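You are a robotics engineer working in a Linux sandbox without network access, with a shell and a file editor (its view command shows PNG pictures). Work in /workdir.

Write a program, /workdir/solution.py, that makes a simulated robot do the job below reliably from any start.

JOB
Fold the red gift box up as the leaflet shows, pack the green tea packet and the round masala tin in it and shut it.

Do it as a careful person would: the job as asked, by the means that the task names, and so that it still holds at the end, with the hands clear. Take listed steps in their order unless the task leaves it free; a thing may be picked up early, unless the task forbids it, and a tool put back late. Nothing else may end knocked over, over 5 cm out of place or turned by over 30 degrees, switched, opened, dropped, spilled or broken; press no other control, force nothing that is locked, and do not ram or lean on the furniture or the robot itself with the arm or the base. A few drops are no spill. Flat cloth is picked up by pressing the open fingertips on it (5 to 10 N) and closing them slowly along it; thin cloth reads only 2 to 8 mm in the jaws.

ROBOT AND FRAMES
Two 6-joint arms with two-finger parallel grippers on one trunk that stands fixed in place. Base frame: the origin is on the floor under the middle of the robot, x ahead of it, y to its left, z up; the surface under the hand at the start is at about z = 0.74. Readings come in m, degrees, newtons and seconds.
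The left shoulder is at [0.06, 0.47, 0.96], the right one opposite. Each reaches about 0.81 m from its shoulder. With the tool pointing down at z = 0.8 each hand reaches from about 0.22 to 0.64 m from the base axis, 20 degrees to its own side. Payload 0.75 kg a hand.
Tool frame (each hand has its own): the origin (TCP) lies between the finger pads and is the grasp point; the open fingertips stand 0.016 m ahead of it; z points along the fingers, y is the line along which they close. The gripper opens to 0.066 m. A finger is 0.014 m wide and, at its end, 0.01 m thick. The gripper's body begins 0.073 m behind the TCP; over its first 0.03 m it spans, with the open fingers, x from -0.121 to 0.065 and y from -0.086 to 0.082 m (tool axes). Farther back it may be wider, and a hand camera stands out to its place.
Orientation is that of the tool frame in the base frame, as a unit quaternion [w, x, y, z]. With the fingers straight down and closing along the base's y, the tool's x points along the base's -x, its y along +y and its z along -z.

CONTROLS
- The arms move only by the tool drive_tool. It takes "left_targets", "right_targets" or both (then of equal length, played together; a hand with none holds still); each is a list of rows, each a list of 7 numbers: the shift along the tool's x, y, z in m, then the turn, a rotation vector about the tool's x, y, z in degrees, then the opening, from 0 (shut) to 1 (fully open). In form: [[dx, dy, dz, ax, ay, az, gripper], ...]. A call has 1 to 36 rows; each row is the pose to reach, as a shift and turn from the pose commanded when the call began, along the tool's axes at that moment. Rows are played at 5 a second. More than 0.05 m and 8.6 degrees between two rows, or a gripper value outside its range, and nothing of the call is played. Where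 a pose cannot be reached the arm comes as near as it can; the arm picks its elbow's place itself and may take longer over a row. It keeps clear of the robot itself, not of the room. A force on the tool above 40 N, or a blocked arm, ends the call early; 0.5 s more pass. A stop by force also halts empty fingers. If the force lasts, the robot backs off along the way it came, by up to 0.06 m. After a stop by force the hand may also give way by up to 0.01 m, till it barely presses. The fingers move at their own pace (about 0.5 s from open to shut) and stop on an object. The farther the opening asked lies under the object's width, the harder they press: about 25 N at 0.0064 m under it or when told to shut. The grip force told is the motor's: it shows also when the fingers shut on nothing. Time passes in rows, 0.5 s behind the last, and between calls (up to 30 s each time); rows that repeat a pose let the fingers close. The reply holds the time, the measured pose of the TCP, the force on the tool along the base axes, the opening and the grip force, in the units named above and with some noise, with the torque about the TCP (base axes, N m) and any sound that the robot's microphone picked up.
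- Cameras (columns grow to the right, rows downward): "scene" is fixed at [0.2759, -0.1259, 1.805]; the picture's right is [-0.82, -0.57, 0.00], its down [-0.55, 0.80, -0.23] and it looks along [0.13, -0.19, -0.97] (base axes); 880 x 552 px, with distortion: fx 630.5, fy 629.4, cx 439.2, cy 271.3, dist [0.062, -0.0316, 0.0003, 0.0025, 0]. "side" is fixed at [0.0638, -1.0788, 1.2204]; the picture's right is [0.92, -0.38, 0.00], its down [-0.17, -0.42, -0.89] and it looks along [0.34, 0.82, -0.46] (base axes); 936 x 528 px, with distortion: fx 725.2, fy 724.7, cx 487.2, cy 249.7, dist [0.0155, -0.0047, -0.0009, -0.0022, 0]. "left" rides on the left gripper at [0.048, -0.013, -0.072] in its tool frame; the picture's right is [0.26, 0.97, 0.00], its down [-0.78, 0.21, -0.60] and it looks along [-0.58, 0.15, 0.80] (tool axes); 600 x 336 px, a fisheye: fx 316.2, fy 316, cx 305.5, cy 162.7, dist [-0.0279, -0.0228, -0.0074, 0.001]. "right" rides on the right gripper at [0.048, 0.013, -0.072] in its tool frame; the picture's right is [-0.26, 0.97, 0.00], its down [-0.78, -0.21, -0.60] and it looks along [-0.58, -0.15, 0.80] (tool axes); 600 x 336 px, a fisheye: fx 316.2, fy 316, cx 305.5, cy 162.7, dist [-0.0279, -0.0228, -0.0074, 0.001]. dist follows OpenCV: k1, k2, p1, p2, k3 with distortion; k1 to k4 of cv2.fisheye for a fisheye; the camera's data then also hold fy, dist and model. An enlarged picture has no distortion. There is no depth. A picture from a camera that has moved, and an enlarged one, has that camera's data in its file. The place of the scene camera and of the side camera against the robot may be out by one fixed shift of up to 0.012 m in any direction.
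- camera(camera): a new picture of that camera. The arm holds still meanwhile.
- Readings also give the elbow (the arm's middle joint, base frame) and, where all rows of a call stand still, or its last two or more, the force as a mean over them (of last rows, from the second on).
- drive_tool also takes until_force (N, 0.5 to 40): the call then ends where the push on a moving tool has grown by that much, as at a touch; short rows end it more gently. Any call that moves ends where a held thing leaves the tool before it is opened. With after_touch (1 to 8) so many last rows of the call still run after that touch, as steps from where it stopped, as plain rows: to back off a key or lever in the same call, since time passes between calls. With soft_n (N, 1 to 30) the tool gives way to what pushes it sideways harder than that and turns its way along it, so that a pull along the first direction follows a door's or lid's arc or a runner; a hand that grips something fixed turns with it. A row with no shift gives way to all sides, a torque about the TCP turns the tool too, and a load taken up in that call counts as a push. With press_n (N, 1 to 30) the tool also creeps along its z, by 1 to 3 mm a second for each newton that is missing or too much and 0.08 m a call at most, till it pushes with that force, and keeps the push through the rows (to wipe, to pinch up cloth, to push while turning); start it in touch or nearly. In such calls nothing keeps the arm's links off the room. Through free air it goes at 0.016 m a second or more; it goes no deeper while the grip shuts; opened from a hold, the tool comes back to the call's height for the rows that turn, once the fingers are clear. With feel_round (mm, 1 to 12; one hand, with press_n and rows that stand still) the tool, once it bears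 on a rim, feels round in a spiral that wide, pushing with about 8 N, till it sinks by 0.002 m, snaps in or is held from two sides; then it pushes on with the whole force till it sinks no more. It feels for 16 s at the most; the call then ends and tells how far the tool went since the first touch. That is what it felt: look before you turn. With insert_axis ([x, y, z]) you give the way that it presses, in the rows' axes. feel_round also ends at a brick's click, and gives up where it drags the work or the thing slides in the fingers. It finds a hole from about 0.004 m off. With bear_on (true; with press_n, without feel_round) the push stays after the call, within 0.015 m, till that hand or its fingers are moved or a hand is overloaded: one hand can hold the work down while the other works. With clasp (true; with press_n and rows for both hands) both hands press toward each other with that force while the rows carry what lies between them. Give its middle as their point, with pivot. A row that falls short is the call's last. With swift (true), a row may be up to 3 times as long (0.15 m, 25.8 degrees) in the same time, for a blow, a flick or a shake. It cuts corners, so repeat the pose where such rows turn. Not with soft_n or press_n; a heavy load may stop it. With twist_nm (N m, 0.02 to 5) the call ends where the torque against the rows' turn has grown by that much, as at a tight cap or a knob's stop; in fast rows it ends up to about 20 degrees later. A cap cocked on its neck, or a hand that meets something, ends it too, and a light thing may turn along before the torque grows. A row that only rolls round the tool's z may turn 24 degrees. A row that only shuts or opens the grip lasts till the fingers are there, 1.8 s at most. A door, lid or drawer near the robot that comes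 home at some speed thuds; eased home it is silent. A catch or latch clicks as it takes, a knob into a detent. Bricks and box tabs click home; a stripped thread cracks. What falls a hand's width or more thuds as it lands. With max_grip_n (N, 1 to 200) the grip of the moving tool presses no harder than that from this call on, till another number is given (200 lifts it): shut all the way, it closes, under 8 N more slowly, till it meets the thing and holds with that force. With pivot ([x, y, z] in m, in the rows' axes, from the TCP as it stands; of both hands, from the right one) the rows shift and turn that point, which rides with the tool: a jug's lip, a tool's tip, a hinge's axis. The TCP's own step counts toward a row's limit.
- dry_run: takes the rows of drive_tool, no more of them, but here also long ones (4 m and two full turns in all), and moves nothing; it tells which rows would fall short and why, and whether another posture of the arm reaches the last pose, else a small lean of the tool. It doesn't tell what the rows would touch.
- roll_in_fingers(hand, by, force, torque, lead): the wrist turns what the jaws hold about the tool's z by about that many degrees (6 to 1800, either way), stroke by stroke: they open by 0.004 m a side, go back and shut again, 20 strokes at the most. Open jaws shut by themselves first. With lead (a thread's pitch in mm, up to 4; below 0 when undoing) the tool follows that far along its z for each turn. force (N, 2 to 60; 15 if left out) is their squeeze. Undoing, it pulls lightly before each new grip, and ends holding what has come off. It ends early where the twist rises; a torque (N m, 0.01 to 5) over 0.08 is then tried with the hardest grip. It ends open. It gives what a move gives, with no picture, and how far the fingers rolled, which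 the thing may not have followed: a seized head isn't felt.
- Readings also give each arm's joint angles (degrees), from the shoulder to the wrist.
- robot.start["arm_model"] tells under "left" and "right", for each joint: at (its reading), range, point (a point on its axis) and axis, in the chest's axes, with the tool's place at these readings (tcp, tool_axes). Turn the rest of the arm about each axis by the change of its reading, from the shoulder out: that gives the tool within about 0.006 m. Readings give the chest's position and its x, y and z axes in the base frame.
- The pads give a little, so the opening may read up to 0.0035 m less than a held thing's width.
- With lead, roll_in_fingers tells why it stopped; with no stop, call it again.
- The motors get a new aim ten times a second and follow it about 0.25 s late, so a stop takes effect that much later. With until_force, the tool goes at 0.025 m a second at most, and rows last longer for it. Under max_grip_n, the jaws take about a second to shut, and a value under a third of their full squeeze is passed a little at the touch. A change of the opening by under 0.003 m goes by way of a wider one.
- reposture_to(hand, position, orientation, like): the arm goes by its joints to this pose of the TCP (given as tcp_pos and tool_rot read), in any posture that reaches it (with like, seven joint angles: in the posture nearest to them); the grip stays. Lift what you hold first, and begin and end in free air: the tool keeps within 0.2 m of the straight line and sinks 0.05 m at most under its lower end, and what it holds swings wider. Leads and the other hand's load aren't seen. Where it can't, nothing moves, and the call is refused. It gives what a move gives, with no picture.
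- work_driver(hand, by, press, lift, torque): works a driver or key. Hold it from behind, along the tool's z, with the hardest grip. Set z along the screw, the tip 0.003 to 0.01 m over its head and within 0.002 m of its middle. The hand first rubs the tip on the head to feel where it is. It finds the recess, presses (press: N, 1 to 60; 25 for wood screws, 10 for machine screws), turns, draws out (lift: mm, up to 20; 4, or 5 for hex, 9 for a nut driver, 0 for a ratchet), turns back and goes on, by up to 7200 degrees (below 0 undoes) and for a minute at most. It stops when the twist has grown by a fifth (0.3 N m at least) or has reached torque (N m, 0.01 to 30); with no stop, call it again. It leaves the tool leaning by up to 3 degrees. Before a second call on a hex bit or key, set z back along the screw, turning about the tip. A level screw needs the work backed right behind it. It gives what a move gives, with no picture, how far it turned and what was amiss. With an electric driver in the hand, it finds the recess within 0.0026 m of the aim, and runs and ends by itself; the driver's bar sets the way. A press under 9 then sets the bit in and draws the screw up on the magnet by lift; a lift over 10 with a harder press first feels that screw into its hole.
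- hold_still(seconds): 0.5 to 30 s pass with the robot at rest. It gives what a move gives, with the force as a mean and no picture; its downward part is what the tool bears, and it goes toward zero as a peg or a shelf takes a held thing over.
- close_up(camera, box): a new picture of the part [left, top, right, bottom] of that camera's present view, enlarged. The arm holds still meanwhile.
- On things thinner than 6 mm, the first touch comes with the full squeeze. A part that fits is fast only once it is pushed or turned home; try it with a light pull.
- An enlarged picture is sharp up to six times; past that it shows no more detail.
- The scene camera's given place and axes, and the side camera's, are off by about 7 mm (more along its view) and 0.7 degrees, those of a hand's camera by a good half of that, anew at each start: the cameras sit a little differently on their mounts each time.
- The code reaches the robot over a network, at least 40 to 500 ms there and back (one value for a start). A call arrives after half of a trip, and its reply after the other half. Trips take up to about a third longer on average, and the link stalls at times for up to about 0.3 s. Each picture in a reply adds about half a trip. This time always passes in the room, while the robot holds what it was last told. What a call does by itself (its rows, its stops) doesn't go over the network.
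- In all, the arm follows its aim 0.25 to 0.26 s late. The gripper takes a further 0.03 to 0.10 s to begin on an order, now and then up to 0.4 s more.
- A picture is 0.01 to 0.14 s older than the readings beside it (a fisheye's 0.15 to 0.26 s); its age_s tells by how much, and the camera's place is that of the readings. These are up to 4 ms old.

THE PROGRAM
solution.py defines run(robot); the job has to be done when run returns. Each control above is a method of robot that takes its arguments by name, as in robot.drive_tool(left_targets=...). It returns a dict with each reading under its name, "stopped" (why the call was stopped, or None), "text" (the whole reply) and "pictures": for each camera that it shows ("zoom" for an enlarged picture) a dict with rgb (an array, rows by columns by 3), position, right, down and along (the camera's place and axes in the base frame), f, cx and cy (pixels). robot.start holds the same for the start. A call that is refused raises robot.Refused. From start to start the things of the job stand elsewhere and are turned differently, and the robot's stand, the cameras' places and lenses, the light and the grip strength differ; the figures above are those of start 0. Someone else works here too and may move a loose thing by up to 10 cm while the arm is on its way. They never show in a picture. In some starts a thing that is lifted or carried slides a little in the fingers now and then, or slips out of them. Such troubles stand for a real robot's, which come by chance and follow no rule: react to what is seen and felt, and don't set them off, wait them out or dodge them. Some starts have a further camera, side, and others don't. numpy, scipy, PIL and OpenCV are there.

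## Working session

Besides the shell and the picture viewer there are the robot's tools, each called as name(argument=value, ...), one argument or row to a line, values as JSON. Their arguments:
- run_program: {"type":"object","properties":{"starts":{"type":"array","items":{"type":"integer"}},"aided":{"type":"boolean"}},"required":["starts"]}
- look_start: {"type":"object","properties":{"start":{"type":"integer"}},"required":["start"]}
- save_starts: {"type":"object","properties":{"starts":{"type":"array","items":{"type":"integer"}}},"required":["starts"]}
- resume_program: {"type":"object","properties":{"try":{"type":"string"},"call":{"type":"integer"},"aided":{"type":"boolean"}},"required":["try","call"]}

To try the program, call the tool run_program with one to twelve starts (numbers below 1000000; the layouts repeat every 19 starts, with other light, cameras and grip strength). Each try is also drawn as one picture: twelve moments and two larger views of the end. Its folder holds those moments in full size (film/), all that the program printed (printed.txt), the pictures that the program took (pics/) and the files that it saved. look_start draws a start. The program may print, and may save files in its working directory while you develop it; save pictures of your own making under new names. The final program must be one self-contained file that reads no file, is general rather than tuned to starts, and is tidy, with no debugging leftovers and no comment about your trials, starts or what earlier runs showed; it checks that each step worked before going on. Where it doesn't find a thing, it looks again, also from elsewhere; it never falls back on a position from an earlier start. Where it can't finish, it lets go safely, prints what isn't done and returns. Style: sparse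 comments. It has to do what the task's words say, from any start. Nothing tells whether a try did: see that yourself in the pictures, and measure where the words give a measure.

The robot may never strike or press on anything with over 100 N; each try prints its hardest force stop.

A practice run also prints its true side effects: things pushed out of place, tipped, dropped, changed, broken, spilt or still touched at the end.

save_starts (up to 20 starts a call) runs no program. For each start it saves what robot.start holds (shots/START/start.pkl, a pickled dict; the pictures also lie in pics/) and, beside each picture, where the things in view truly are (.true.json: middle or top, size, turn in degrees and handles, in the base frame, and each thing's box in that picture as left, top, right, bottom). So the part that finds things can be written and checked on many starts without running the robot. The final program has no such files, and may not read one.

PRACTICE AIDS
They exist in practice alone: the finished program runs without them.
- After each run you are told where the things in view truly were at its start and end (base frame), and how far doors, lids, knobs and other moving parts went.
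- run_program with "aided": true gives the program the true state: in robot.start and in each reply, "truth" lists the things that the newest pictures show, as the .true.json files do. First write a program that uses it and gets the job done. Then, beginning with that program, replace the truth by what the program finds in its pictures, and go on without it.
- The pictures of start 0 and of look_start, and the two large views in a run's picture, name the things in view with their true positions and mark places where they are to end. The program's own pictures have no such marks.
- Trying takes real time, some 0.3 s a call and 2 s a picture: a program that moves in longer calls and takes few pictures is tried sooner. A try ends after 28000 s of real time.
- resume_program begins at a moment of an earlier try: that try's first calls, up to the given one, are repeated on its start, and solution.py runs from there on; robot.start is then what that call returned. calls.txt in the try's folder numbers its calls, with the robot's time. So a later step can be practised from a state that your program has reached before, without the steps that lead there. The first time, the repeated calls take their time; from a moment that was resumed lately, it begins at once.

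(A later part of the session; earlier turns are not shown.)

```bash
cd /workdir; cat src/a_motion.py src/b_shapes.py
```

```text
import heapq
import re

import cv2
import numpy as np
from scipy.optimize import least_squares
from scipy.spatial import ConvexHull, cKDTree
from scipy.spatial.transform import Rotation as Rot

X, Y, Z = np.eye(3)
DOWN = np.diag([-1.0, 1.0, -1.0])
HANDS = ("left", "right")
JOINTS = [0, 1, 3, 4, 5, 6]
BOARD_Z = 0.746
TIP = 0.016
OPEN = 0.066
CROOK = np.arctan2(0.0596, 0.3)
STIFF = np.array([50.0, 280.0, 240.0, 30.0, 40.0, 12.0])
PLAY = np.radians([0.3, 0.23, 0.3, 0.19, 0.15, 0.28])
LOADED_PLAY = np.radians([0, 0.055, 0.03, 0, 0, 0])
SAG = np.radians([0, 0.13, 0.13, 0.67, 0.33, 0])


class Trouble(Exception):
    pass


def unit(v):
    v = np.asarray(v, float)
    return v / np.linalg.norm(v)


def spin(axis, angle):
    x, y, z = axis
    K = np.array([[0, -z, y], [z, 0, -x], [-y, x, 0]])
    return np.eye(3) + np.sin(angle) * K + (1 - np.cos(angle)) * K @ K


def rot(axis, degrees):
    return spin(unit(axis), np.radians(degrees))


def exp(v):
    n = np.linalg.norm(v)
    return spin(np.asarray(v) / n, n) if n > 1e-12 else np.eye(3)


def log(R):
    v = np.array([R[2, 1] - R[1, 2], R[0, 2] - R[2, 0], R[1, 0] - R[0, 1]]) / 2
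    s, c = np.linalg.norm(v), (np.trace(R) - 1) / 2
    if c < -0.9:
        return Rot.from_matrix(R).as_rotvec()
    return v * (np.arctan2(s, c) / s) if s > 1e-12 else v


def frame(z, y):
    z = unit(z)
    y = unit(np.asarray(y, float) - z * (np.asarray(y, float) @ z))
    return np.c_[np.cross(y, z), y, z]


def about(axis, angle):
    c, s = np.cos(angle), np.sin(angle)
    i, j = (axis + 1) % 3, (axis + 2) % 3
    R = np.zeros(np.shape(angle) + (3, 3))
    R[..., axis, axis], R[..., i, i], R[..., j, j], R[..., j, i], R[..., i, j] = 1, c, c, s, -s
    return R


def wrap(angle):
    return (angle + np.pi) % (2 * np.pi) - np.pi


class Arm:
    """Kinematics of one arm. Poses are those of the point between the fingertips."""

    def __init__(self, start, hand):
        m = start["arm_model"][hand]
        self.hand = hand
        P = np.array(m["point"])[JOINTS] @ np.array(start["chest axes"]) + start["chest position"]
        self.shoulder = P[1]
        self.upper, self.fore = np.linalg.norm(P[2] - P[1]), np.linalg.norm(P[4] - P[2])
        self.reach = np.linalg.norm(np.array(m["tcp"]) - m["point"][5]) + TIP
        self.sign = np.where([1, 0, 0, 1, 0, 1], np.sign(m["axis"][0][2]), 1)
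        self.limits = np.radians(m["range"])[JOINTS] + np.radians([1.0, -1.0])
        self.offset = np.zeros(6)
        self.bias = np.zeros(6)
        self.read(start)
        self.sync()
        self.grip = self.width

    def links(self, q):
        """The tool's place and turn, and each joint's place and axis, for any number of postures."""
        R, p, P, A = np.eye(3), self.shoulder + 0 * q[..., :3], [], []
        bones = (0 * Z, self.upper * (np.sin(CROOK) * X + np.cos(CROOK) * Z), self.fore * Z, 0 * Z, 0 * Z, self.reach * Z)
        for i, (axis, bone) in enumerate(zip((2, 1, 1, 2, 1, 2), bones)):
            R = R @ about(axis, q[..., i])
            P.append(p)
            A.append(R[..., axis])
            p = p + R @ bone
        return p, R, np.stack(P, -2), np.stack(A, -2)

    def fk(self, q):
        return self.links(q)[:2]

    def ik(self, p, R, flip=False):
        """Joint angles for any number of poses, and how far each lies inside the arm's range (radians)."""
        w = p - self.reach * R[..., 2] - self.shoulder
        r, a, b = np.hypot(w[..., 0], w[..., 1]), self.upper, self.fore
        c = (r * r + w[..., 2] ** 2 - a * a - b * b) / (2 * a * b)
        bend = np.arccos(np.clip(c, -1, 1))
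        yaw = np.arctan2(w[..., 1], w[..., 0])
        lift = np.arctan2(r, w[..., 2]) - np.arctan2(b * np.sin(bend), a + b * np.cos(bend))
        M = about(1, -lift - bend) @ about(2, -yaw) @ R
        s = np.where(flip, -1, 1)
        q = np.stack([yaw, lift - CROOK, bend + CROOK, np.arctan2(s * M[..., 1, 2], s * M[..., 0, 2]),
                      s * np.arccos(np.clip(M[..., 2, 2], -1, 1)), np.arctan2(s * M[..., 2, 1], -s * M[..., 2, 0])], -1)
        room = np.minimum(q - self.offset - self.limits[:, 0], self.limits[:, 1] - q + self.offset).min(-1)
        return q, np.minimum(room, (0.97 - c) * 2)

    def nearest(self, p, R, q):
        both, room = self.ik(np.array([p, p]), np.array([R, R]), np.array([False, True]))
        k = np.abs(both - q).sum(1).argmin()
        return both[k], room[k]

    def read(self, reply):
        h = self.hand
        w, x, y, z = reply[h + "_tool_rot"]
        R = Rot.from_quat([x, y, z, w]).as_matrix()
        self.told = (np.array(reply[h + "_tcp_pos"]) + TIP * R[:, 2], R)
        q = np.radians(reply[h + "_joint angles"])[JOINTS] * self.sign
        fine = self.nearest(*self.told, q)[0]
        self.q = fine if np.abs(fine - q).max() < 0.02 else q
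        self.width = reply[h + "_grip_width"]
        self.force, self.torque = np.array(reply[h + "_ft_force"]), np.array(reply[h + "_wrist_torque"])

    def sync(self, cmd=None):
        self.cmd = cmd or self.told
        self.aim = self.q + self.offset
        self.way = np.zeros(6)
        self.push = np.zeros(3)

    def pose(self):
        return self.fk(self.q + self.offset)

    def goal(self):
        return self.fk(self.aim)

    def plan(self, points, step, turn):
        """Joint rows along straight lines through (place, orientation, opening, push) points."""
        (p0, R0), g0, f0, q, rows = self.goal(), self.grip, self.push, self.aim, []
        for point in points:
            p, R, g, f = (*point, None, None, None)[:4]
            f = f0 if f is None else np.asarray(f, float)
            p = p0 if p is None else np.asarray(p, float)
            R = R0 if R is None else R
            g = g0 if g is None else g
            r = log(R0.T @ R)
            n = int(np.ceil(max(np.linalg.norm(p - p0) / step, np.degrees(np.linalg.norm(r)) / turn, 1) - 1e-3))
            for t in np.arange(1, n + 1) / n:
                last, (q, room) = q, self.nearest(p0 + (p - p0) * t, R0 @ exp(r * t), q)
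                if room < -0.01 or np.abs(q - last).max() > 1:
                    raise Trouble("the %s hand can't reach %s" % (self.hand, np.round(p0 + (p - p0) * t, 3)))
                rows.append((q, g0 + (g - g0) * t, f0 + (f - f0) * t))
            p0, R0, g0, f0 = p, R, g, f
        return rows

    def lead(self, q):
        """The command that brings the joints to q against their friction."""
        self.way = np.clip(self.way + (q - self.aim) / np.radians(0.04), -1, 1)
        self.aim = q
        p, R, P, axes = self.links(q)
        give = np.cross(axes, p - P) @ self.push / STIFF
        masses = (((P[1] + P[2]) / 2, 2), (P[2] + 0.55 * (P[4] - P[2]), 4), (P[4] + R @ [-0.012, 0, 0.075], 6))
        load = sum(-9.81 * np.cross(axes, c - P)[:, 2] * (np.arange(6) < n) for c, n in masses)
        return self.fk(q - self.offset + self.bias + (PLAY + LOADED_PLAY * np.abs(load)) * self.way - SAG * load + give)


class Body:
    def __init__(self, robot):
        self.robot = robot
        self.arm = {h: Arm(robot.start, h) for h in HANDS}
        self.reply, self.clicks = robot.start, 0

    def move(self, step=0.035, turn=6.5, limit=None, **points):
        return self.play({h: self.arm[h].plan(p, step, turn) for h, p in points.items()}, limit)

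    def commands(self, rows):
        """The poses to command for joint rows of one hand or both, in steps that the robot takes."""
        last = {h: (*self.arm[h].cmd, self.arm[h].grip) for h in rows}
        for i in range(max(map(len, rows.values()))):
            new, n = {}, 1
            for h in rows:
                arm = self.arm[h]
                q, grip, arm.push = rows[h][min(i, len(rows[h]) - 1)]
                # The jaws make a change of under 3 mm by way of a wider opening.
                if abs(grip - arm.grip) > 0.0031:
                    arm.grip = grip if grip > 0.0031 else 0.0
                p, R = arm.lead(q)
                turn = log(last[h][1].T @ R)
                new[h] = p, turn
                n = max(n, np.linalg.norm(p - last[h][0]) / 0.045, np.degrees(np.linalg.norm(turn)) / 8.2)
            n = int(np.ceil(n))
            for t in np.arange(1, n + 1) / n:
                row = {h: (last[h][0] + (p - last[h][0]) * t, last[h][1] @ exp(turn * t), self.arm[h].grip) for h, (p, turn) in new.items()}
                yield row
            last = row

    def send(self, todo, limit):
        """Plays as many commands as fit in one call, and tells how many."""
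        args, base = {h + "_targets": [] for h in todo[0]}, {h: self.arm[h].cmd for h in todo[0]}
        for n, row in enumerate(todo[:36], 1):
            for h, (p, R, grip) in row.items():
                p0, R0 = base[h]
                self.arm[h].cmd = p, R
                shift = R0.T @ (p - TIP * R[:, 2] - p0 + TIP * R0[:, 2])
                args[h + "_targets"].append([*map(float, shift), *map(float, np.degrees(log(R0.T @ R))), float(np.clip(grip / OPEN, 0, 1))])
            if max(np.linalg.norm(targets[-1][3:6]) for targets in args.values()) > 100:
                break
        self.take(self.robot.drive_tool(**args, **({"max_grip_n": limit} if limit else {})))
        return n

    def play(self, rows, limit=None):
        todo = list(self.commands(rows))
        while todo:
            others = {h: (*arm.cmd, arm.grip) for h, arm in self.arm.items() if h not in rows}
            n, stop = self.send(todo, limit), self.reply["stopped"]
            short = [h for h in rows if h + " hand out of reach" in self.reply["text"]]
            if stop:
                for arm in self.arm.values():
                    arm.cmd = arm.told
                if others:
                    self.send([others], None)
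            if stop and "left the tool" in stop:
                n = int(re.search(r"row (\d+)", stop).group(1))
                todo = todo[min(n, len(todo) - 1):]
                continue
            if stop or short:
                for h in rows:
                    self.arm[h].sync()
                raise Trouble("a hand was stopped" if stop else "a hand fell short of its aim")
            todo = todo[n:]

    def repose(self, hand, q):
        arm = self.arm[hand]
        p, R = arm.fk(q - arm.offset)
        x, y, z, w = Rot.from_matrix(R).as_quat()
        like = np.insert(np.degrees((q - arm.offset) * arm.sign), 2, 0)
        self.take(self.robot.reposture_to(hand=hand, position=(p - TIP * R[:, 2]).tolist(), orientation=[w, x, y, z], like=like.tolist()))
        arm.sync((p, R))
        arm.aim = q

    def take(self, reply):
        self.reply = reply
        self.clicks += bool(re.search(r"heard:.*click", reply["text"]))
        for arm in self.arm.values():
            arm.read(reply)

    def settle(self, *hands, tol=0.0008, tries=3):
        """Work the last millimetres off; only for hands that are in free air."""
        for _ in range(tries):
            rows = {}
            for h in hands:
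                arm = self.arm[h]
                (p, R), (a, A) = arm.pose(), arm.goal()
                if np.linalg.norm(p - a) < tol and np.linalg.norm(log(R @ A.T)) < tol / 0.15:
                    continue
                e = arm.aim - arm.q - arm.offset
                big = np.abs(e) > np.radians(0.03)
                onward = big & (e * arm.way > 0) & (np.abs(arm.way) > 0.9)
                arm.bias = np.clip(arm.bias + np.where(onward, e, 0), -0.03, 0.03)
                arm.way = np.where(big, np.sign(e), arm.way)
                rows[h] = [(arm.aim, arm.grip, arm.push)]
            if not rows:
                break
            self.play(rows)


def V(*values):
    return np.array(values, float)


def sind(degrees):
    return np.sin(np.radians(degrees))


def cosd(degrees):
    return np.cos(np.radians(degrees))


def aimed(z, x):
    z = unit(z)
    return frame(z, np.cross(z, x))


def both_halves(half):
    return half + [(-x, y) for x, y in reversed(half) if x]


def blank():
    """Panels of the blank in mm, x to the right and y toward the lid: parent, a point of the crease, way out, outline."""
    ear = [(83.3, 58), (132, 58), (135.2, 62), (135.2, 96), (111, 110.5), (83.3, 112)]
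    wing = [(77.7, 116), (86, 117), (95, 121.5), (102, 127), (116.7, 143.5), (127.5, 162), (127.5, 200.5), (77.7, 219.5)]
    panels = {
        "base": (None, (0, 0), (0, 0), both_halves([(86, -56), (86, 56)])),
        "front": ("base", (0, -56), (0, -1), both_halves([(0, -103.5), (5, -105), (8.7, -108.5), (10, -113.5), (83.3, -113.5), (83.3, -56)])),
        "back": ("base", (0, 56), (0, 1), both_halves([(83.3, 56), (83.3, 114)])),
        "lid": ("back", (0, 114), (0, 1), both_halves([(77.7, 114), (77.7, 223)])),
        "tuck": ("lid", (0, 223), (0, 1), both_halves([(73.5, 223), (73.5, 255), (72, 263), (67.5, 270), (60, 274.3), (52, 275.5)])),
    }
    for s in (1, -1):
        for name, parent, at, outline in (
            ("front ear", "front", 83.3, [(x, -y) for x, y in ear]),
            ("back ear", "back", 83.3, ear),
            ("wing", "lid", 77.7, wing),
            ("outer", "base", 86, [(86, -56), (143.9, -56), (143.9, 56), (86, 56)]),
            ("rim", ("outer", s), 143.9, [(143.9, -53.5), (148.7, -53.5), (148.7, 53.5), (143.9, 53.5)]),
            ("inner", ("rim", s), 148.7, [(148.7, -53.3), (205.3, -50.5), (205.3, 50.5), (148.7, 53.3)]),
        ):
            panels[name, s] = (parent, (s * at, 0), (s, 0), [(s * x, y) for x, y in outline])
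    return panels


PANELS = blank()


def unfold(angles):
    """For each panel the turn and shift that take it from the flat blank to its place."""
    placed = {}
    for name, (parent, at, out, _) in PANELS.items():
        R, t = placed.get(parent, (np.eye(3), np.zeros(3)))
        S = rot(np.cross(V(*out, 0), Z), angles[name]) if angles.get(name) else np.eye(3)
        placed[name] = R @ S, t + R @ (V(*at, 1) - S @ V(*at, 1))
    return placed


def lineage(name):
    return [name] + lineage(PANELS[name][0]) if name else []


def rim_points(outline, gap):
    """Points along an outline, each with its outward normal."""
    outline = np.array(outline, float)
    sense, rows = np.sign(cv2.contourArea(outline.astype(np.float32), True)), []
    for a, b in zip(outline, np.roll(outline, -1, 0)):
        n = round(np.linalg.norm(b - a) / gap)
        rows += [(*(a + (b - a) * (k + 0.5) / n), *(sense * unit([b[1] - a[1], a[0] - b[0]]))) for k in range(n)]
    return np.array(rows)


def strew(outline, gap):
    outline = np.array(outline, np.float32)
    low, high = outline.min(0), outline.max(0)
    grid = [(x, y) for x in np.arange(low[0], high[0], gap) for y in np.arange(low[1], high[1], gap)]
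    inside = [g for g in grid if cv2.pointPolygonTest(outline, g, True) > gap / 2]
    return np.insert(np.array([*outline, *rim_points(outline, gap)[:, :2], *inside]), 2, 1, 1)


def label_map():
    labels = np.full((820, 860), -1, np.int16)
    for k, panel in enumerate(PANELS.values()):
        cv2.fillPoly(labels, [np.round((np.array(panel[3]) + (215, 125)) * 2).astype(np.int32)], k)
    return labels


NAMES = list(PANELS)
DOTS = [strew(panel[3], 22) for panel in PANELS.values()]
EDGES = np.vstack([np.insert(rim_points(panel[3], 5), 4, k, 1) for k, panel in enumerate(PANELS.values())])
LABELS = label_map()
THINGS = {"round masala tin": [(28 * cosd(a), 28 * sind(a)) for a in range(0, 360, 15)],
          "green tea packet": both_halves([(42.5, -26), (42.5, 26)])}
TIN, TEA = THINGS


def dots(angles):
    return np.vstack([points @ R.T + t for points, (R, t) in zip(DOTS, unfold(angles).values())])


def place(at):
    """Origin and turn for any number of (x, y, yaw) on the board."""
    at = np.asarray(at, float)
    return np.insert(at[..., :2], 2, BOARD_Z, -1), about(2, np.radians(at[..., 2]))


def to_world(at, mm):
    origin, B = place(at)
    return origin[..., None, :] + np.atleast_2d(mm) @ np.swapaxes(B, -1, -2) / 1000


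def to_local(at, points):
    origin, B = place(at)
    return (points - origin[..., None, :]) @ B * 1000


def gripper(opening, load=False):
    """The gripper as blocks in mm (low corner, high corner), from the point between the fingertips."""
    h = opening / 2
    return V([(-7, h, -32), (7, h + 10, 0)], [(-7, -h - 10, -32), (7, -h, 0)],
             [(-19, h, -89), (15, h + 23, -32)], [(-19, -h - 23, -89), (15, -h, -32)],
             [(-22, -86, -119), (22, 86, -89)], [(22, -25, -110), (65, 25, -80)],
             [(-121, -25, -135), (-22, 25, -89)], [(-45, -40, -240), (40, 40, -119)],
             *[[(-60, -h, -25), (60, h, 15)]] * load)


def gap_to(blocks, points):
    points = points[..., None, :]
    d = np.maximum(blocks[:, 0] - points, points - blocks[:, 1])
    return (np.linalg.norm(np.maximum(d, 0), axis=-1) + np.minimum(d.max(-1), 0)).min(-1)


def corners(blocks):
    return np.array([[b[i, 0], b[j, 1], b[k, 2]] for b in blocks for i in (0, 1) for j in (0, 1) for k in (0, 1)])
```

```bash
cd /workdir; cat src/d_paths.py src/e_room.py
```

```text
# Waypoints are (place in mm, orientation, opening in mm, push in N) in the box's frame. s = 1 is its right side.

def raised(point, mm):
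    return (point[0] + mm * Z, *point[1:3], 0)


def backed(point, mm):
    return (point[0] - mm * point[1][:, 2], *point[1:3], 0)


def opened(point, *openings):
    return [(*point[:2], g, point[3]) for g in openings]


def pushed(point, *pushes):
    return [(*point[:3], n) for n in pushes]


class Flap:
    """A flat flap to raise: one fingertip pins the card behind its crease, the other hooks its edge, and the tool leans."""

    def __init__(self, hinge, out, length, tool_x, lean=46):
        self.hinge, self.out, self.length, self.lean = V(*hinge, 2), out, length, lean
        self.axis, self.R = np.cross(out, Z), aimed(-Z, tool_x)

    def pose(self, inset, lean, width, push=0, up=0, grip=None):
        S = rot(self.axis, lean)
        return (self.hinge - self.out * (inset + 10) + S @ self.out * (width / 2 + 10) + up * Z, S @ self.R, width if grip is None else grip, push)

    def path(self):
        return [self.pose(5, 0, 66, up=45), self.pose(5, 0, 66), self.pose(5, self.lean + 5, 48)]


def front_flaps():
    return [Flap((x, -56), -Y, 57.5, sign * X) for x in (40, -40) for sign in (1, -1)]


def ear_flaps(s):
    return [Flap((s * 83.3, 79), s * X, 52, sign * Y) for sign in (-1, 1)]


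def inner_flap(s):
    return Flap((s * 148.7, 0), s * X, 56.6, Y, 42)


def on_front(x, sign, angle, opening=0, push=0, tool=None, r=35, off=0):
    """A pinch on the front wall, r from its crease; the tool may stand at another angle than the wall."""
    z = -V(0, -cosd(tool or angle), sind(tool or angle))
    return (V(x, -56, 1) + r * V(0, -cosd(angle), sind(angle)) + off * np.cross(X, z), aimed(z, sign * X), opening, push)


def front_wall_path(x, sign, angle, whole):
    """The wall is bent well past upright, since it springs back; or only far enough to serve as a handle."""
    tool, rest = max(62, angle), 86 if whole else 68
    p, R, _, _ = on_front(x, sign, angle, tool=tool, r=46)
    p, across = p + 11 * R[:, 2], np.cross(X, R[:, 2]) * min((tool - angle) / 4, 6)
    entry = (p + across, R, 36, 0)
    last, skewed = on_front(x, sign, 137, 7, 3, off=2.5), on_front(x, sign, 148, 7, 4, 139, off=2.5)
    arc = [on_front(x, sign, a, 0, 2) for a in np.arange(tool, 138 if whole else 110, 5)]
    return {"enter": [backed(entry, 45), entry],
            "shut": opened((p, R, 0, 0), 24, 12, 0, 0, 0),
            "bend": arc + [last, skewed, skewed, skewed] * whole,
            "ease": pushed(last, 1) * whole + [on_front(x, sign, a, 0, 1) for a in range(132 if whole else 103, rest, -5)],
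            "leave": opened(on_front(x, sign, rest), 0, 10, 25, 36, 36) + [on_front(x, sign, rest, 36, r=85)]}


def on_back_ear(s, wall, ear, opening=0, push=0):
    t = V(0, cosd(wall), sind(wall))
    e = cosd(ear) * s * X + sind(ear) * np.cross(X, t)
    return (V(s * 83.3, 56, 1) + 33 * t + 29 * e, aimed(-cosd(30) * e - sind(30) * t, -t), opening, push)


def back_wall_path(s, wall, ear):
    turns = V(0, 15, 30, 60, 80, 95, 115, 134, 142, 146)
    ears = V(56, 52, 45, 25, 5, -5, -12, -20, -26, -28)
    if wall < 20:
        R = on_back_ear(s, 0, 56)[1]
        p, across = V(s * (83.3 + 40 * cosd(ear)), 95, 1 + 40 * sind(ear)) + 10 * R[:, 2], V(-s * sind(56), 0, cosd(56))
        entry = (p + 5 * across, R, 28, 0)
        shut = [(p + off * across, R, g, n) for off, g, n in ((2, 20, 0), (1, 12, 0), (1, 0, 0), (2, 0, 0), (3, 0, 0))]
        shut += pushed(on_back_ear(s, 0, 56), 2, 2) + opened(on_back_ear(s, 0, 56), 6, 6, 0, 0, 0)
    else:
        entry = on_back_ear(s, wall, ear, 30)
        shut = opened(entry, 20, 10, 0, 0, 0)
    free = on_back_ear(s, 86, 0)
    return {"enter": [backed(entry, 42), entry],
            "shut": shut,
            "bend": [on_back_ear(s, w, e, 0, 1 if w < 140 else 4) for w, e in zip(turns, ears) if w > wall + 5],
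            "ease": [on_back_ear(s, w, e) for w, e in ((134, -20), (115, -12), (95, -5))] + [free],
            "leave": opened(free, 20, 36, 36) + [backed(opened(free, 36)[0], 50)]}


def back_ear_path(s):
    t, z = V(0, cosd(84), sind(84)), -V(s * sind(54) * cosd(15), -sind(54) * sind(15), cosd(54))
    R = aimed(z, -Z)
    tips = V((-7, -10, 0), (-7, 10, 0), (7, -10, 0), (7, 10, 0)) @ R.T

    def behind(ear, height, r=42):
        e, n = cosd(ear) * s * X + sind(ear) * np.cross(X, t), sind(ear) * s * X - cosd(ear) * np.cross(X, t)
        return (V(s * 83.3, 56, 1) + r * e + height * t + n * (1 - (tips @ n).min()), R, 0, 0)

    sweep = ((0, 17, 40), (20, 17, 40), (38, 18, 40), (55, 18, 40), (72, 19, 40), (90, 19, 40), (115, 18, 41), (137, 16, 43), (144, 15, 44))
    return {"enter": [backed(behind(-18, 20), 45), behind(-18, 16)],
            "bend": [behind(*w) for w in sweep],
            "ease": [behind(*w) for w in ((120, 14), (100, 12), (85, 11), (60, 11))],
            "leave": [backed(behind(60, 11), 70)]}


def front_ear_path(s, start=-4):
    def pinch(ear, wall=85, opening=0):
        t = V(0, -cosd(wall), sind(wall))
        e = cosd(ear) * s * X + sind(ear) * np.cross(t, X)
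        return (V(s * 83.3, -56, 1) + 38 * e + 30 * t, aimed(-t, e), opening, 0)

    entry = pinch(start, 86, 30)
    return {"enter": [backed(entry, 42), entry],
            "shut": opened(entry, 15, 0, 0, 0),
            "bend": [pinch(a) for a in np.linspace(start, 152, 11)[1:]],
            "ease": [pinch(130), pinch(110), pinch(95, 86), pinch(88, 88), pinch(88, 88)],
            "leave": opened(pinch(88, 88), 8, 16, 24, 24) + [backed(pinch(88, 88, 24), 42)]}


def by_side(s, x, z, lean=0, opening=0, push=0, y=-12):
    w = V(-s * sind(lean), 0, -cosd(lean))
    return (V(s * x, y, z), aimed(w, Y), opening, push * w)


def raise_side_path(s, outer, bend):
    """Shut fingers push the side's free edge up, then break the crease of its rim."""
    def at_edge(outer, bend):
        a = outer + bend
        x, z = V(86, 1) + sum(r * V(cosd(b), sind(b)) for r, b in ((57.9, outer), (4.8, outer + 0.28 * bend), (1, a - 90), (56.6 - 12 * (a > 90), a)))
        return by_side(s, x + 10, max(z - 12 * (a <= 90), 3))

    def corner(x, z, lean=35):
        return by_side(s, x + 10 * cosd(lean), z - 10 * sind(lean), lean)

    x = abs(at_edge(outer, bend)[0][0])
    crease = ((132, 20), (128, 25), (121, 35), (111, 43), (99, 48), (87, 50), (86, 58), (85, 66), (82, 71), (79, 69))
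    return {"enter": [by_side(s, x + 10, 45), by_side(s, x + 10, 11)],
            "raise": [by_side(s, x + 8, 3), by_side(s, x, 3), by_side(s, x - 3, 3)]
            + [at_edge(*w) for w in ((5, 30), (10, 34), (20, 38), (32, 40), (48, 42), (62, 42), (75, 42))],
            "ease": [at_edge(60, 38), at_edge(40, 34), corner(175, 70, 15), corner(165, 30), corner(150, 18)],
            "crease": [corner(*w) for w in crease] + [by_side(s, 86.5, 62.5, 35, push=6), by_side(s, 84.5, 61.5, 20, push=10)] + [by_side(s, 83, 60, push=14)] * 2,
            "leave": [by_side(s, 85, 66), by_side(s, 100, 90, 10), by_side(s, 115, 97, 10, 30), by_side(s, 141, 85, 28, 66)]}


def roll_side_path(s):
    """One finger rolls the inner wall over while the other backs the outer wall; then both squeeze."""
    def inner(x, z, lean, opening=66):
        return by_side(s, x + opening / 2 * cosd(lean), z - opening / 2 * sind(lean), lean, opening)

    def between(x, z, lean, outer=88.5):
        return inner(x, z, lean, (outer - x) / cosd(lean))

    over = ((62, 66, 28, 102), (58, 65, 28, 93), (52, 63, 28), (48, 50, 14), (50, 35, 0), (53, 22, 0, 88), (58, 14, 0, 88), (64, 11, 0, 87), (68, 11, 0, 87))
    return {"enter": [inner(112, 100, 28)],
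            "roll": [inner(110, 80, 28), inner(102, 68, 28), inner(82, 69, 28), inner(62, 67, 28)] + [between(*w) for w in over],
            "squeeze": [by_side(s, 83.6 - max(g - 7, 0) / 2, 11, 0, g) for g in (14, 10, 6, 0, 0, 0, 0, 0)],
            "leave": opened(by_side(s, 83.6, 12), 12, 24, 24) + [by_side(s, 83.6, 82, 0, 24)]}


def press_side_path(s):
    top = by_side(s, 83.6, 60, y=-5)
    return {"enter": [raised(top, 24), raised(top, 6)],
            "press": pushed(top, 0, 0, 6, 6, 12, 12, 18, 18, 24, 24, 24),
            "leave": [*pushed(top, 12, 0), raised(top, 30)]}


def pin_path(s):
    """Open fingertips press the flat side wall on the board."""
    z = V(-s * sind(40), 0, -cosd(40))
    point = (V(s * 115, 0, 6.5), aimed(z, -Z), 66, 0)
    return {"enter": [raised(backed(point, 40), 20), raised(point, 8)],
            "hold": pushed(point, 0, 0, 7, 14, 14),
            "leave": [point, raised(point, 15), raised(backed(point, 50), 30)]}


def clamp_path(s, tilt=50):
    """The fingers pinch the front wall from the side and press it on the board."""
    point = (V(s * 27, -57, 41), aimed(V(-s * sind(tilt), 0, -cosd(tilt)), -Z), 30, 0)
    return {"enter": [raised(point, 45), point],
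            "hold": opened(point, 15, 0, 0, 0, 0) + [(*point[:2], 0, n) for n in (5, 10, 10)],
            "leave": opened(point, 0, 15, 30, 30) + [raised(point, 45)]}


def flat_handles():
    return [(V(x, y, 2), aimed(-Z, V(cosd(a), sind(a), 0)), 66, 0) for x, y in ((0, 10), (0, 160), (115, 0), (-115, 0)) for a in (0, 90, 180, 270)]


def wall_handles(angle):
    S = rot(X, 90 - angle)
    return [(V(s * 28, -56, 1) + S @ V(0, 0, 37), S @ aimed(V(-s * sind(tilt), 0, -cosd(tilt)), sign * X), 30, 0)
            for tilt in (0, 28) for s in (1, -1) for sign in (1, -1)]


def handle_path(handle):
    if handle[2] == OPEN * 1000:
        return {"enter": [raised(handle, 45), raised(handle, 8)], "hold": pushed(handle, 0, 4, 9, 9), "leave": [*pushed(handle, 4, 0), raised(handle, 40)]}
    return {"enter": [raised(handle, 50), handle], "hold": opened(handle, 15, 0, 0, 0, 0), "leave": opened(handle, 0, 15, 30, 30) + [raised(handle, 50)]}


def lid_offset(angles, height):
    """How far the open lid lies behind the back crease at this height."""
    back = angles["back"]
    return 58 * cosd(back) + (height - 58) * cosd(back + angles.get("lid", 0))


def wing_path(s, offset=0):
    z = V(-s * sind(60), 0, -cosd(60))

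    def sweep(wing, brace=None):
        y = 56 + offset
        c = V(s * (81.2 + 38 * cosd(wing)), y - 38 * sind(wing), 112) + V(s * sind(wing), cosd(wing), 0) * (1 + 5 * abs(cosd(wing)))
        opening = 50 if brace is None else y + brace - c[1] - 5
        return (c + (5 + opening / 2) * Y, aimed(z, -Z), opening, 0)

    return {"enter": [backed(sweep(-20), 40), sweep(-20)],
            "bend": [sweep(w) for w in range(0, 111, 11)] + [sweep(122, 10), sweep(135, 4), sweep(146, 1), sweep(158, 1), sweep(158, 1)],
            "ease": [sweep(135, 4), sweep(110), sweep(90), sweep(75)],
            "leave": [backed(sweep(75), 50)]}


def upright(angle):
    return V(0, cosd(angle), sind(angle))


def tuck_crease(back, lid):
    return V(0, 56, 1) + 58 * upright(back) + 109 * upright(back + lid)


def tuck_path(sign, back=90, lid=0, start=0):
    def pinch(tuck, opening=0, push=0):
        t = upright(back + lid + tuck)
        return (tuck_crease(back, lid) + 30 * t, aimed(-t, sign * X), opening, -push * upright(back + lid))

    rest = pinch(48, 26)
    return {"enter": [backed(pinch(start, 30), 45), pinch(start, 30)],
            "shut": opened(pinch(start), 15, 0, 0, 0) + [pinch(start, 0, 4)],
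            "bend": [pinch(a, 0, 4) for a in np.linspace(start, 88, 10)[1:]],
            "ease": [pinch(a, 0, 2) for a in (78, 68, 58, 48)],
            "leave": opened(rest, 8, 20, 26) + [backed(rest, 45)]}


def shut_path(sign, back=90, lid=0, tuck=47):
    """One finger lies on the lid and the other keeps the tuck bent, till the tuck is inside the front wall."""
    def fold(tuck, r, gap):
        a = back + lid
        c, m = tuck_crease(back, lid), upright(a + 90)
        finger = c + r * upright(a + tuck) + upright(a + tuck - 90)
        opening = (finger - c) @ m + 1 + gap
        return (finger - m * opening / 2, aimed(-upright(a), sign * X), opening, 0)

    def carry(turn, lean, opening, r):
        a = max(90 + turn, back + lid)
        c = tuck_crease(back, a - back) - r * upright(a) + upright(a - 90)
        return (c + upright(a - lean + 90) * opening / 2, aimed(-upright(a - lean), sign * X), opening, 0)

    down = ((0, 0, 31, 10), (10, 7, 31, 14), (20, 14, 31, 18), (26, 15, 27.5, 21), (32, 16, 24, 24), (38, 17, 24, 25), (48, 19, 24, 26), (58, 21, 24, 27), (70, 23, 24, 28))
    flat = ((72, 38, 28, 27), (74, 56, 42, 26), (76, 76, 62, 25), (83, 83, 62, 25), (90, 90, 62, 25))
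    end = carry(*flat[-1])
    return {"enter": [backed(fold(tuck, 40, 12), 35), backed(fold(tuck, 40, 12), 5)],
            "fold": [fold(a, r, gap) for a, r, gap in ((60, 37, 12), (75, 34, 12), (90, 32, 12), (100, 31, 10)) if a > tuck],
            "carry": [carry(*w) for w in down],
            "press": [carry(*w) for w in flat] + pushed(end, 5, 5),
            "leave": [end, raised(end, 60)]}


def pick_path(name, turn, lean):
    """In the thing's frame. The tool's x points along turn and its body leans the other way."""
    ahead = V(cosd(turn), sind(turn), 0)
    point = (ahead * (-16 if name == TEA else 0) + (3 + 7 * sind(lean)) * Z, aimed(ahead * sind(lean) - Z * cosd(lean), ahead), 66, 0)
    return {"enter": [raised(point, 60), raised(point, 20), point], "leave": [raised(point, 20), raised(point, 80)]}


def rake_path(extent, length, lean):
    """In a frame whose x points away from the arm: the fingers go down beyond a thing and draw it nearer."""
    R = aimed(X * sind(lean) - Z * cosd(lean), X)
    start, end, free = ((V(extent + x, 0, 4 + 7 * sind(lean)), R, 24, 0) for x in (28, 12 - length, 26 - length))
    return {"enter": [raised(start, 50), start], "pull": [end], "leave": [free, raised(free, 50)]}


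LEAN = {TIN: 20, TEA: 12}


def berth(name, s):
    """Where a thing is set down in the box when the tin goes to side s: its middle and yaw."""
    return V(-23 * s, 4, 90) if name == TEA else V(14 * s, 16, 0)


def pack_path(name, middle):
    lean, opening = LEAN[name], 59 if name == TEA else 63
    point = (V(middle[0], middle[1] - 16 * (name == TEA), 6 + 7 * sind(lean)), aimed(Y * sind(lean) - Z * cosd(lean), Y), opening, 0)
    return {"enter": [raised(point, 85), raised(point, 20), point], "leave": [raised(point, 20), raised(point, 85)]}


def nudge_path(s, x, y):
    """Shut fingers push the tin from x to side s of the box."""
    R = aimed(Y * sind(LEAN[TIN]) - Z * cosd(LEAN[TIN]), Y)
    start, end, free = ((V(s * (u - 38), y, 10), R, 0, 0) for u in (s * x - 9, 42, 34))
    return {"enter": [raised(start, 75), start], "push": [end, end], "leave": [free, raised(free, 75)]}


def key_poses(path):
    """A thinned list of a path's waypoints that still bounds it."""
    legs = list(path.values()) if isinstance(path, dict) else [path]
    keys = legs[0][:1]
    for point, last in ((point, point is leg[-1]) for leg in legs for point in leg):
        apart, turned = (6, 2) if last else (28, 9)
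        if all(np.linalg.norm(point[0] - k[0]) > apart or np.trace(point[1] @ k[1].T) < 1 + 2 * cosd(turned) for k in keys):
            keys.append(point)
    return keys


class NoRoom(Trouble):
    pass


class Room:
    """What stands round the robot: the board, the leaflet behind it, the loose things, and the robot's own trunk."""

    def __init__(self, arms):
        self.arms, self.board, self.things = arms, None, {}

    def thing_points(self, without=None):
        points = [to_world(at, np.insert(np.vstack([rim_points(THINGS[name], 25)[:, :2], THINGS[name][::3]] if name == TEA else THINGS[name][::3]), 2, 17, 1))
                  for name, at in self.things.items() if name != without]
        return np.vstack([V(9, 9, 9), *points])

    def off_board(self, points):
        """By how many mm the farthest of the points lies beyond the board's edge."""
        return (np.abs(to_local(self.board, points.reshape(-1, 3))[:, :2]) - (420, 210)).max(-1).reshape(points.shape[:-1]).max(-1)

    def open_air(self, points):
        """Distance in mm from the trunk, the shoulders and the leaflet."""
        x, y, z = np.moveaxis(points * 1000, -1, 0)
        gap = np.minimum(np.max([x - 172, np.abs(y) - 655, np.abs(z - 813) - 33], 0), np.maximum(np.hypot(x - 60, np.abs(y) - 470) - 105, np.abs(z - 950) - 130))
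        if self.board is not None:
            across = to_local(self.board, points.reshape(-1, 3))[:, 1].reshape(x.shape)
            gap = np.minimum(gap, 222 + 0.5 * (z - 746) - across)
        return np.minimum(gap, 600 - y).min(-1)

    def clearance(self, arm, q, blocks, points):
        """For postures q: the least gap in mm from hand and forearm to the room and to points, and the hand's corners."""
        p, R, joints, _ = arm.links(q)
        hand = p[..., None, :] + corners(blocks) @ np.swapaxes(R, -1, -2) / 1000
        gap = np.minimum(self.open_air(hand), gap_to(blocks, (points - p[..., None, :]) @ R * 1000).min(-1))
        wrist = joints[..., 4, :] - arm.shoulder
        return np.minimum(np.minimum(gap, forearm_gap(joints, points)), 1000 * np.hypot(wrist[..., 0], wrist[..., 1]) - 175), hand

    def margin(self, hand, path, stations, tall=None, points=None, continuous=False):
        """For each station and each bend of the wrist, how many degrees the path keeps from the arm's limits."""
        arm, keys = self.arms[hand], key_poses(path)
        P, R = to_world(stations, np.array([k[0] for k in keys])), place(stations)[1][..., None, :, :] @ np.array([k[1] for k in keys])
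        blocks, low, result = gripper(max(k[2] for k in keys)), [k[0][2] < 7 for k in keys], []
        for flip in (False, True):
            q, room = arm.ik(P, R, flip)
            room = np.degrees(np.minimum(room, np.abs(q[..., 4]) - 0.15).min(-1))
            room[np.ptp(q, axis=-2).max(-1) > 4.4] = -9
            if continuous:
                room[(np.abs(np.diff(q, axis=-3)).max((-1, -2, -3)) > 1)] = -9
            ok = room > 0
            if ok.any():
                gap, outline = self.clearance(arm, q[ok], blocks, self.thing_points() if points is None else points)
                if tall is not None:
                    gap = np.minimum(gap, forearm_gap(arm.links(q[ok])[2], to_world(stations[ok], tall)[:, None]))
                if any(low) and points is None:
                    gap[:, 0] = np.minimum(gap[:, 0], 4 - self.off_board(outline[:, low, :16].reshape(len(gap), -1, 3)))
                room[ok] = np.minimum(room[ok], (gap.min(-1) - 8) / 1.5)
            result.append(room)
        return np.stack(result, -1)

    def standing(self, stations, angles, overhang):
        """By how many mm the box at these stations keeps clear; its base may jut out over the board's edge by overhang."""
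        points = dots(angles)
        outer = points[ConvexHull(points + 0.01 * np.sin(np.arange(points.size)).reshape(-1, 3)).vertices]
        gap = np.minimum(self.open_air(to_world(stations, outer)), overhang - self.off_board(to_world(stations, V((86, 56, 0), (-86, 56, 0), (86, -56, 0), (-86, -56, 0)))))
        ok = gap > 0
        near = cKDTree(points[points[:, 2] < 30, :2]).query(to_local(stations[ok], self.thing_points())[..., :2], distance_upper_bound=60)[0]
        gap[ok] = np.minimum(gap[ok], near.min(-1) - 20)
        return gap

    def route(self, hand, goal, blocks, points):
        """Postures that lead from the arm's aim to goal, clear of points. The wrist flips only between two of them."""
        arm = self.arms[hand]
        ends = [arm.aim, goal]
        nodes = list(ends)
        for q in ends:
            p, R = arm.fk(q)
            outward = unit((arm.shoulder - p) * (1, 1, 0)) + 0.6 * X
            for shift in (0.05 * Z, 0.12 * Z, 0.22 * Z, -0.1 * R[:, 2], 0.06 * Z + 0.12 * outward, 0.18 * Z + 0.12 * outward):
                nodes += [n for n, room in [arm.ik(p + shift, R, q[4] < 0)] if room > 0.02]
        for x, y, z, tilt in ((0.3, 0.42, 1.0, 0), (0.34, 0.33, 1.1, 40), (0.36, 0.45, 1.05, 40), (0.36, 0.15, 1.12, 45)):
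            p = V(x, y * np.sign(arm.shoulder[1]), z)
            R = rot(np.cross(p - arm.shoulder, Z), tilt) @ DOWN
            nodes += [n for n, room in (arm.ik(p, R, flip) for flip in (False, True)) if room > 0.02]

        def gaps(q):
            gap, outline = self.clearance(arm, q, blocks, points)
            return np.minimum(gap, (outline[..., 2].min(-1) - BOARD_Z) * 1000)

        allowed, tips = gaps(np.array(ends)) - 3, arm.fk(np.array(ends))[0]

        def lack(a, b):
            q = np.linspace(a, b, int(length(a, b) / 0.06) + 3)
            if a[4] * b[4] < 0:
                return np.max(45 - gaps(q))
            away = np.linalg.norm(arm.fk(q)[0][:, None] - tips, axis=-1)
            return np.max(np.minimum((allowed + 250 * away).min(1), 22) - gaps(q))

        def length(a, b):
            return np.abs((a - b) * (2, 2, 2, 1, 1, 1)).max()

        queue, reached = [(0, 0, True, [0])], set()
        while queue:
            cost, worst, checked, trail = heapq.heappop(queue)
            if trail[-1] in reached:
                continue
            if not checked:
                short = max(lack(nodes[trail[-2]], nodes[trail[-1]]), 0)
                heapq.heappush(queue, (cost + 0.7 * short, max(worst, short), True, trail))
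            elif trail[-1] == 1:
                if worst > 20:
                    break
                return [nodes[i] for i in trail]
            else:
                reached.add(trail[-1])
                for i in set(range(len(nodes))) - reached:
                    heapq.heappush(queue, (cost + 0.1 + length(nodes[trail[-1]], nodes[i]), worst, False, trail + [i]))
        raise Trouble("the %s hand has no free way" % hand)


def forearm_gap(joints, points):
    a, d = joints[..., 2:3, :], joints[..., 4:5, :] - joints[..., 2:3, :]
    t = np.clip(((points - a) * d).sum(-1) / (d * d).sum(-1), 0, 1)
    return 1000 * np.linalg.norm(points - a - t[..., None] * d, axis=-1).min(-1) - 30


def turn_between(a, b):
    return (b - a + 180) % 360 - 180


def distance(a, b):
    """Between places of the box, in mm, with a degree counted as 2.5 mm."""
    return np.hypot(1000 * np.linalg.norm((a - b)[..., :2], axis=-1), 2.5 * turn_between(a[..., 2], b[..., 2]))


STATIONS = np.stack(np.meshgrid(np.arange(0.24, 0.6, 0.015), np.arange(-0.5, 0.25, 0.02), np.arange(-180, 180, 7.5)), -1).reshape(-1, 3)


def tall_points(angles):
    points = dots(angles)
    return points[points[:, 2] > 150][::2] if points[:, 2].max() > 160 else None


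def team_margin(room, team, stations, angles):
    """A team is a list of (hand, paths); each hand must be able to follow one of its paths."""
    worst, tall = np.full(len(stations), 99.0), tall_points(angles)
    for hand, paths in team:
        ok = worst > 0
        if ok.any():
            worst[ok] = np.minimum(worst[ok], np.max([room.margin(hand, path, stations[ok], tall).max(-1) for path in paths], 0))
    return worst


def find_slide(room, start, goal, angles, handles):
    """A hand, a handle, a bend of the wrist and a row of stations that take the box to goal in one grip, or None."""
    t = np.linspace(0, 1, 17)[:, None]
    turn = turn_between(start[2], goal[2])
    along, across = place(room.board)[1].T[:2]
    bends = ((0, 0), (0, -0.04), (0, 0.04), (0.07, 0), (-0.07, 0), (0.07, -0.05), (0.07, 0.04), (0, -0.08))
    ways = np.array([start + np.r_[goal[:2] - start[:2], total] * t + np.minimum(2 * np.sin(np.pi * t), 1) * (a * along + b * across)
                     for total in (turn, turn - 360 * np.sign(turn)) if abs(total) < 250 for a, b in bends])
    clear = room.standing(ways.reshape(-1, 3), angles, 25).reshape(ways.shape[:-1])
    ways = ways[(clear > min(clear[0, 0] - 1, 0)).all(-1)]
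    length = distance(ways[:, 1:], ways[:, :-1]).sum(1)
    for hand in ("right", "left") if len(ways) else ():
        margins = np.array([room.margin(hand, [handle], ways, tall_points(angles), continuous=True).min(1) for handle in handles])
        score = np.minimum(margins, 12) - 0.03 * length[:, None] - 0.3 * np.arange(len(handles))[:, None, None] - (0, 2) - 999 * (margins < 1.5)
        if score.max() > -500:
            handle, way, flip = np.unravel_index(score.argmax(), score.shape)
            return hand, handles[handle], flip, ways[way]
    return None


def has_handle(angles):
    return angles.get("front", 0) > 50


def open_stations(room, at, angles, overhang):
    """The places that the box can be slid to. Without a wall to hold it by, it can't be turned."""
    stations = STATIONS if has_handle(angles) else np.insert(STATIONS[STATIONS[:, 2] == 0, :2], 2, at[2], 1)
    return stations[room.standing(stations, angles, overhang) > 0]


def good_stations(room, at, angles, teams, near):
    """Stations that suit one of the teams, the best first, as (cost, station, team). Staying put is cheapest."""
    stations = np.vstack([at, open_stations(room, at, angles, -3)])
    cost = 70 + 0.15 * distance(stations, at) + (0 if near is None else 0.8 * distance(stations, V(*near)))
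    cost[0] -= 70 if room.standing(at[None], angles, 12)[0] > -15 else -200
    found = []
    for chunk in np.array_split(np.argsort(cost), len(cost) // 400 + 1):
        if len(found) > 30 and cost[chunk[0]] > min(f[0] for f in found):
            break
        margins = np.array([team_margin(room, team, stations[chunk], angles) for team in teams])
        found += [(cost[i] + 14 * max(9 - m.max(), 0), stations[i], m.argmax()) for i, m in zip(chunk, margins.T) if m.max() > 1.5]
    spread = []
    for entry in sorted(found, key=lambda f: f[0]):
        if len(spread) < 14 and all(distance(entry[1], other[1]) > 18 + 3 * len(spread) for other in spread):
            spread.append(entry)
    return spread


def plan_station(room, at, angles, teams, near=None):
    """A team's index and the next slide toward a good station for it; no slide if the box may stay."""
    goals, handles = good_stations(room, at, angles, teams, near), wall_handles(angles["front"]) if has_handle(angles) else flat_handles()
    if not goals:
        raise NoRoom("there is no place on the board where the hands reach the box")

    def direct(goals):
        for _, station, team in goals:
            slide = None if distance(station, at) < 1 else find_slide(room, at, station, angles, handles)
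            if slide or distance(station, at) < 1:
                return team, slide
        return None

    def by_a_stop():
        stops = open_stations(room, at, angles, 5)
        legs = np.c_[distance(stops, at), distance(stops, goals[0][1])]
        for stop in stops[np.argsort(legs.sum(1) + 0.3 * legs.max(1))[:2000:50]]:
            slide = find_slide(room, at, stop, angles, handles)
            if slide and any(find_slide(room, stop, goal[1], angles, handles) for goal in goals[:2]):
                return goals[0][2], slide
        return None

    best = sum(goal[0] < goals[0][0] + 90 for goal in goals)
    plan = direct(goals[:best]) or by_a_stop() or direct(goals[best:])
    if not plan:
        raise NoRoom("the box can't be slid to a place where the hands reach it")
    return plan
```

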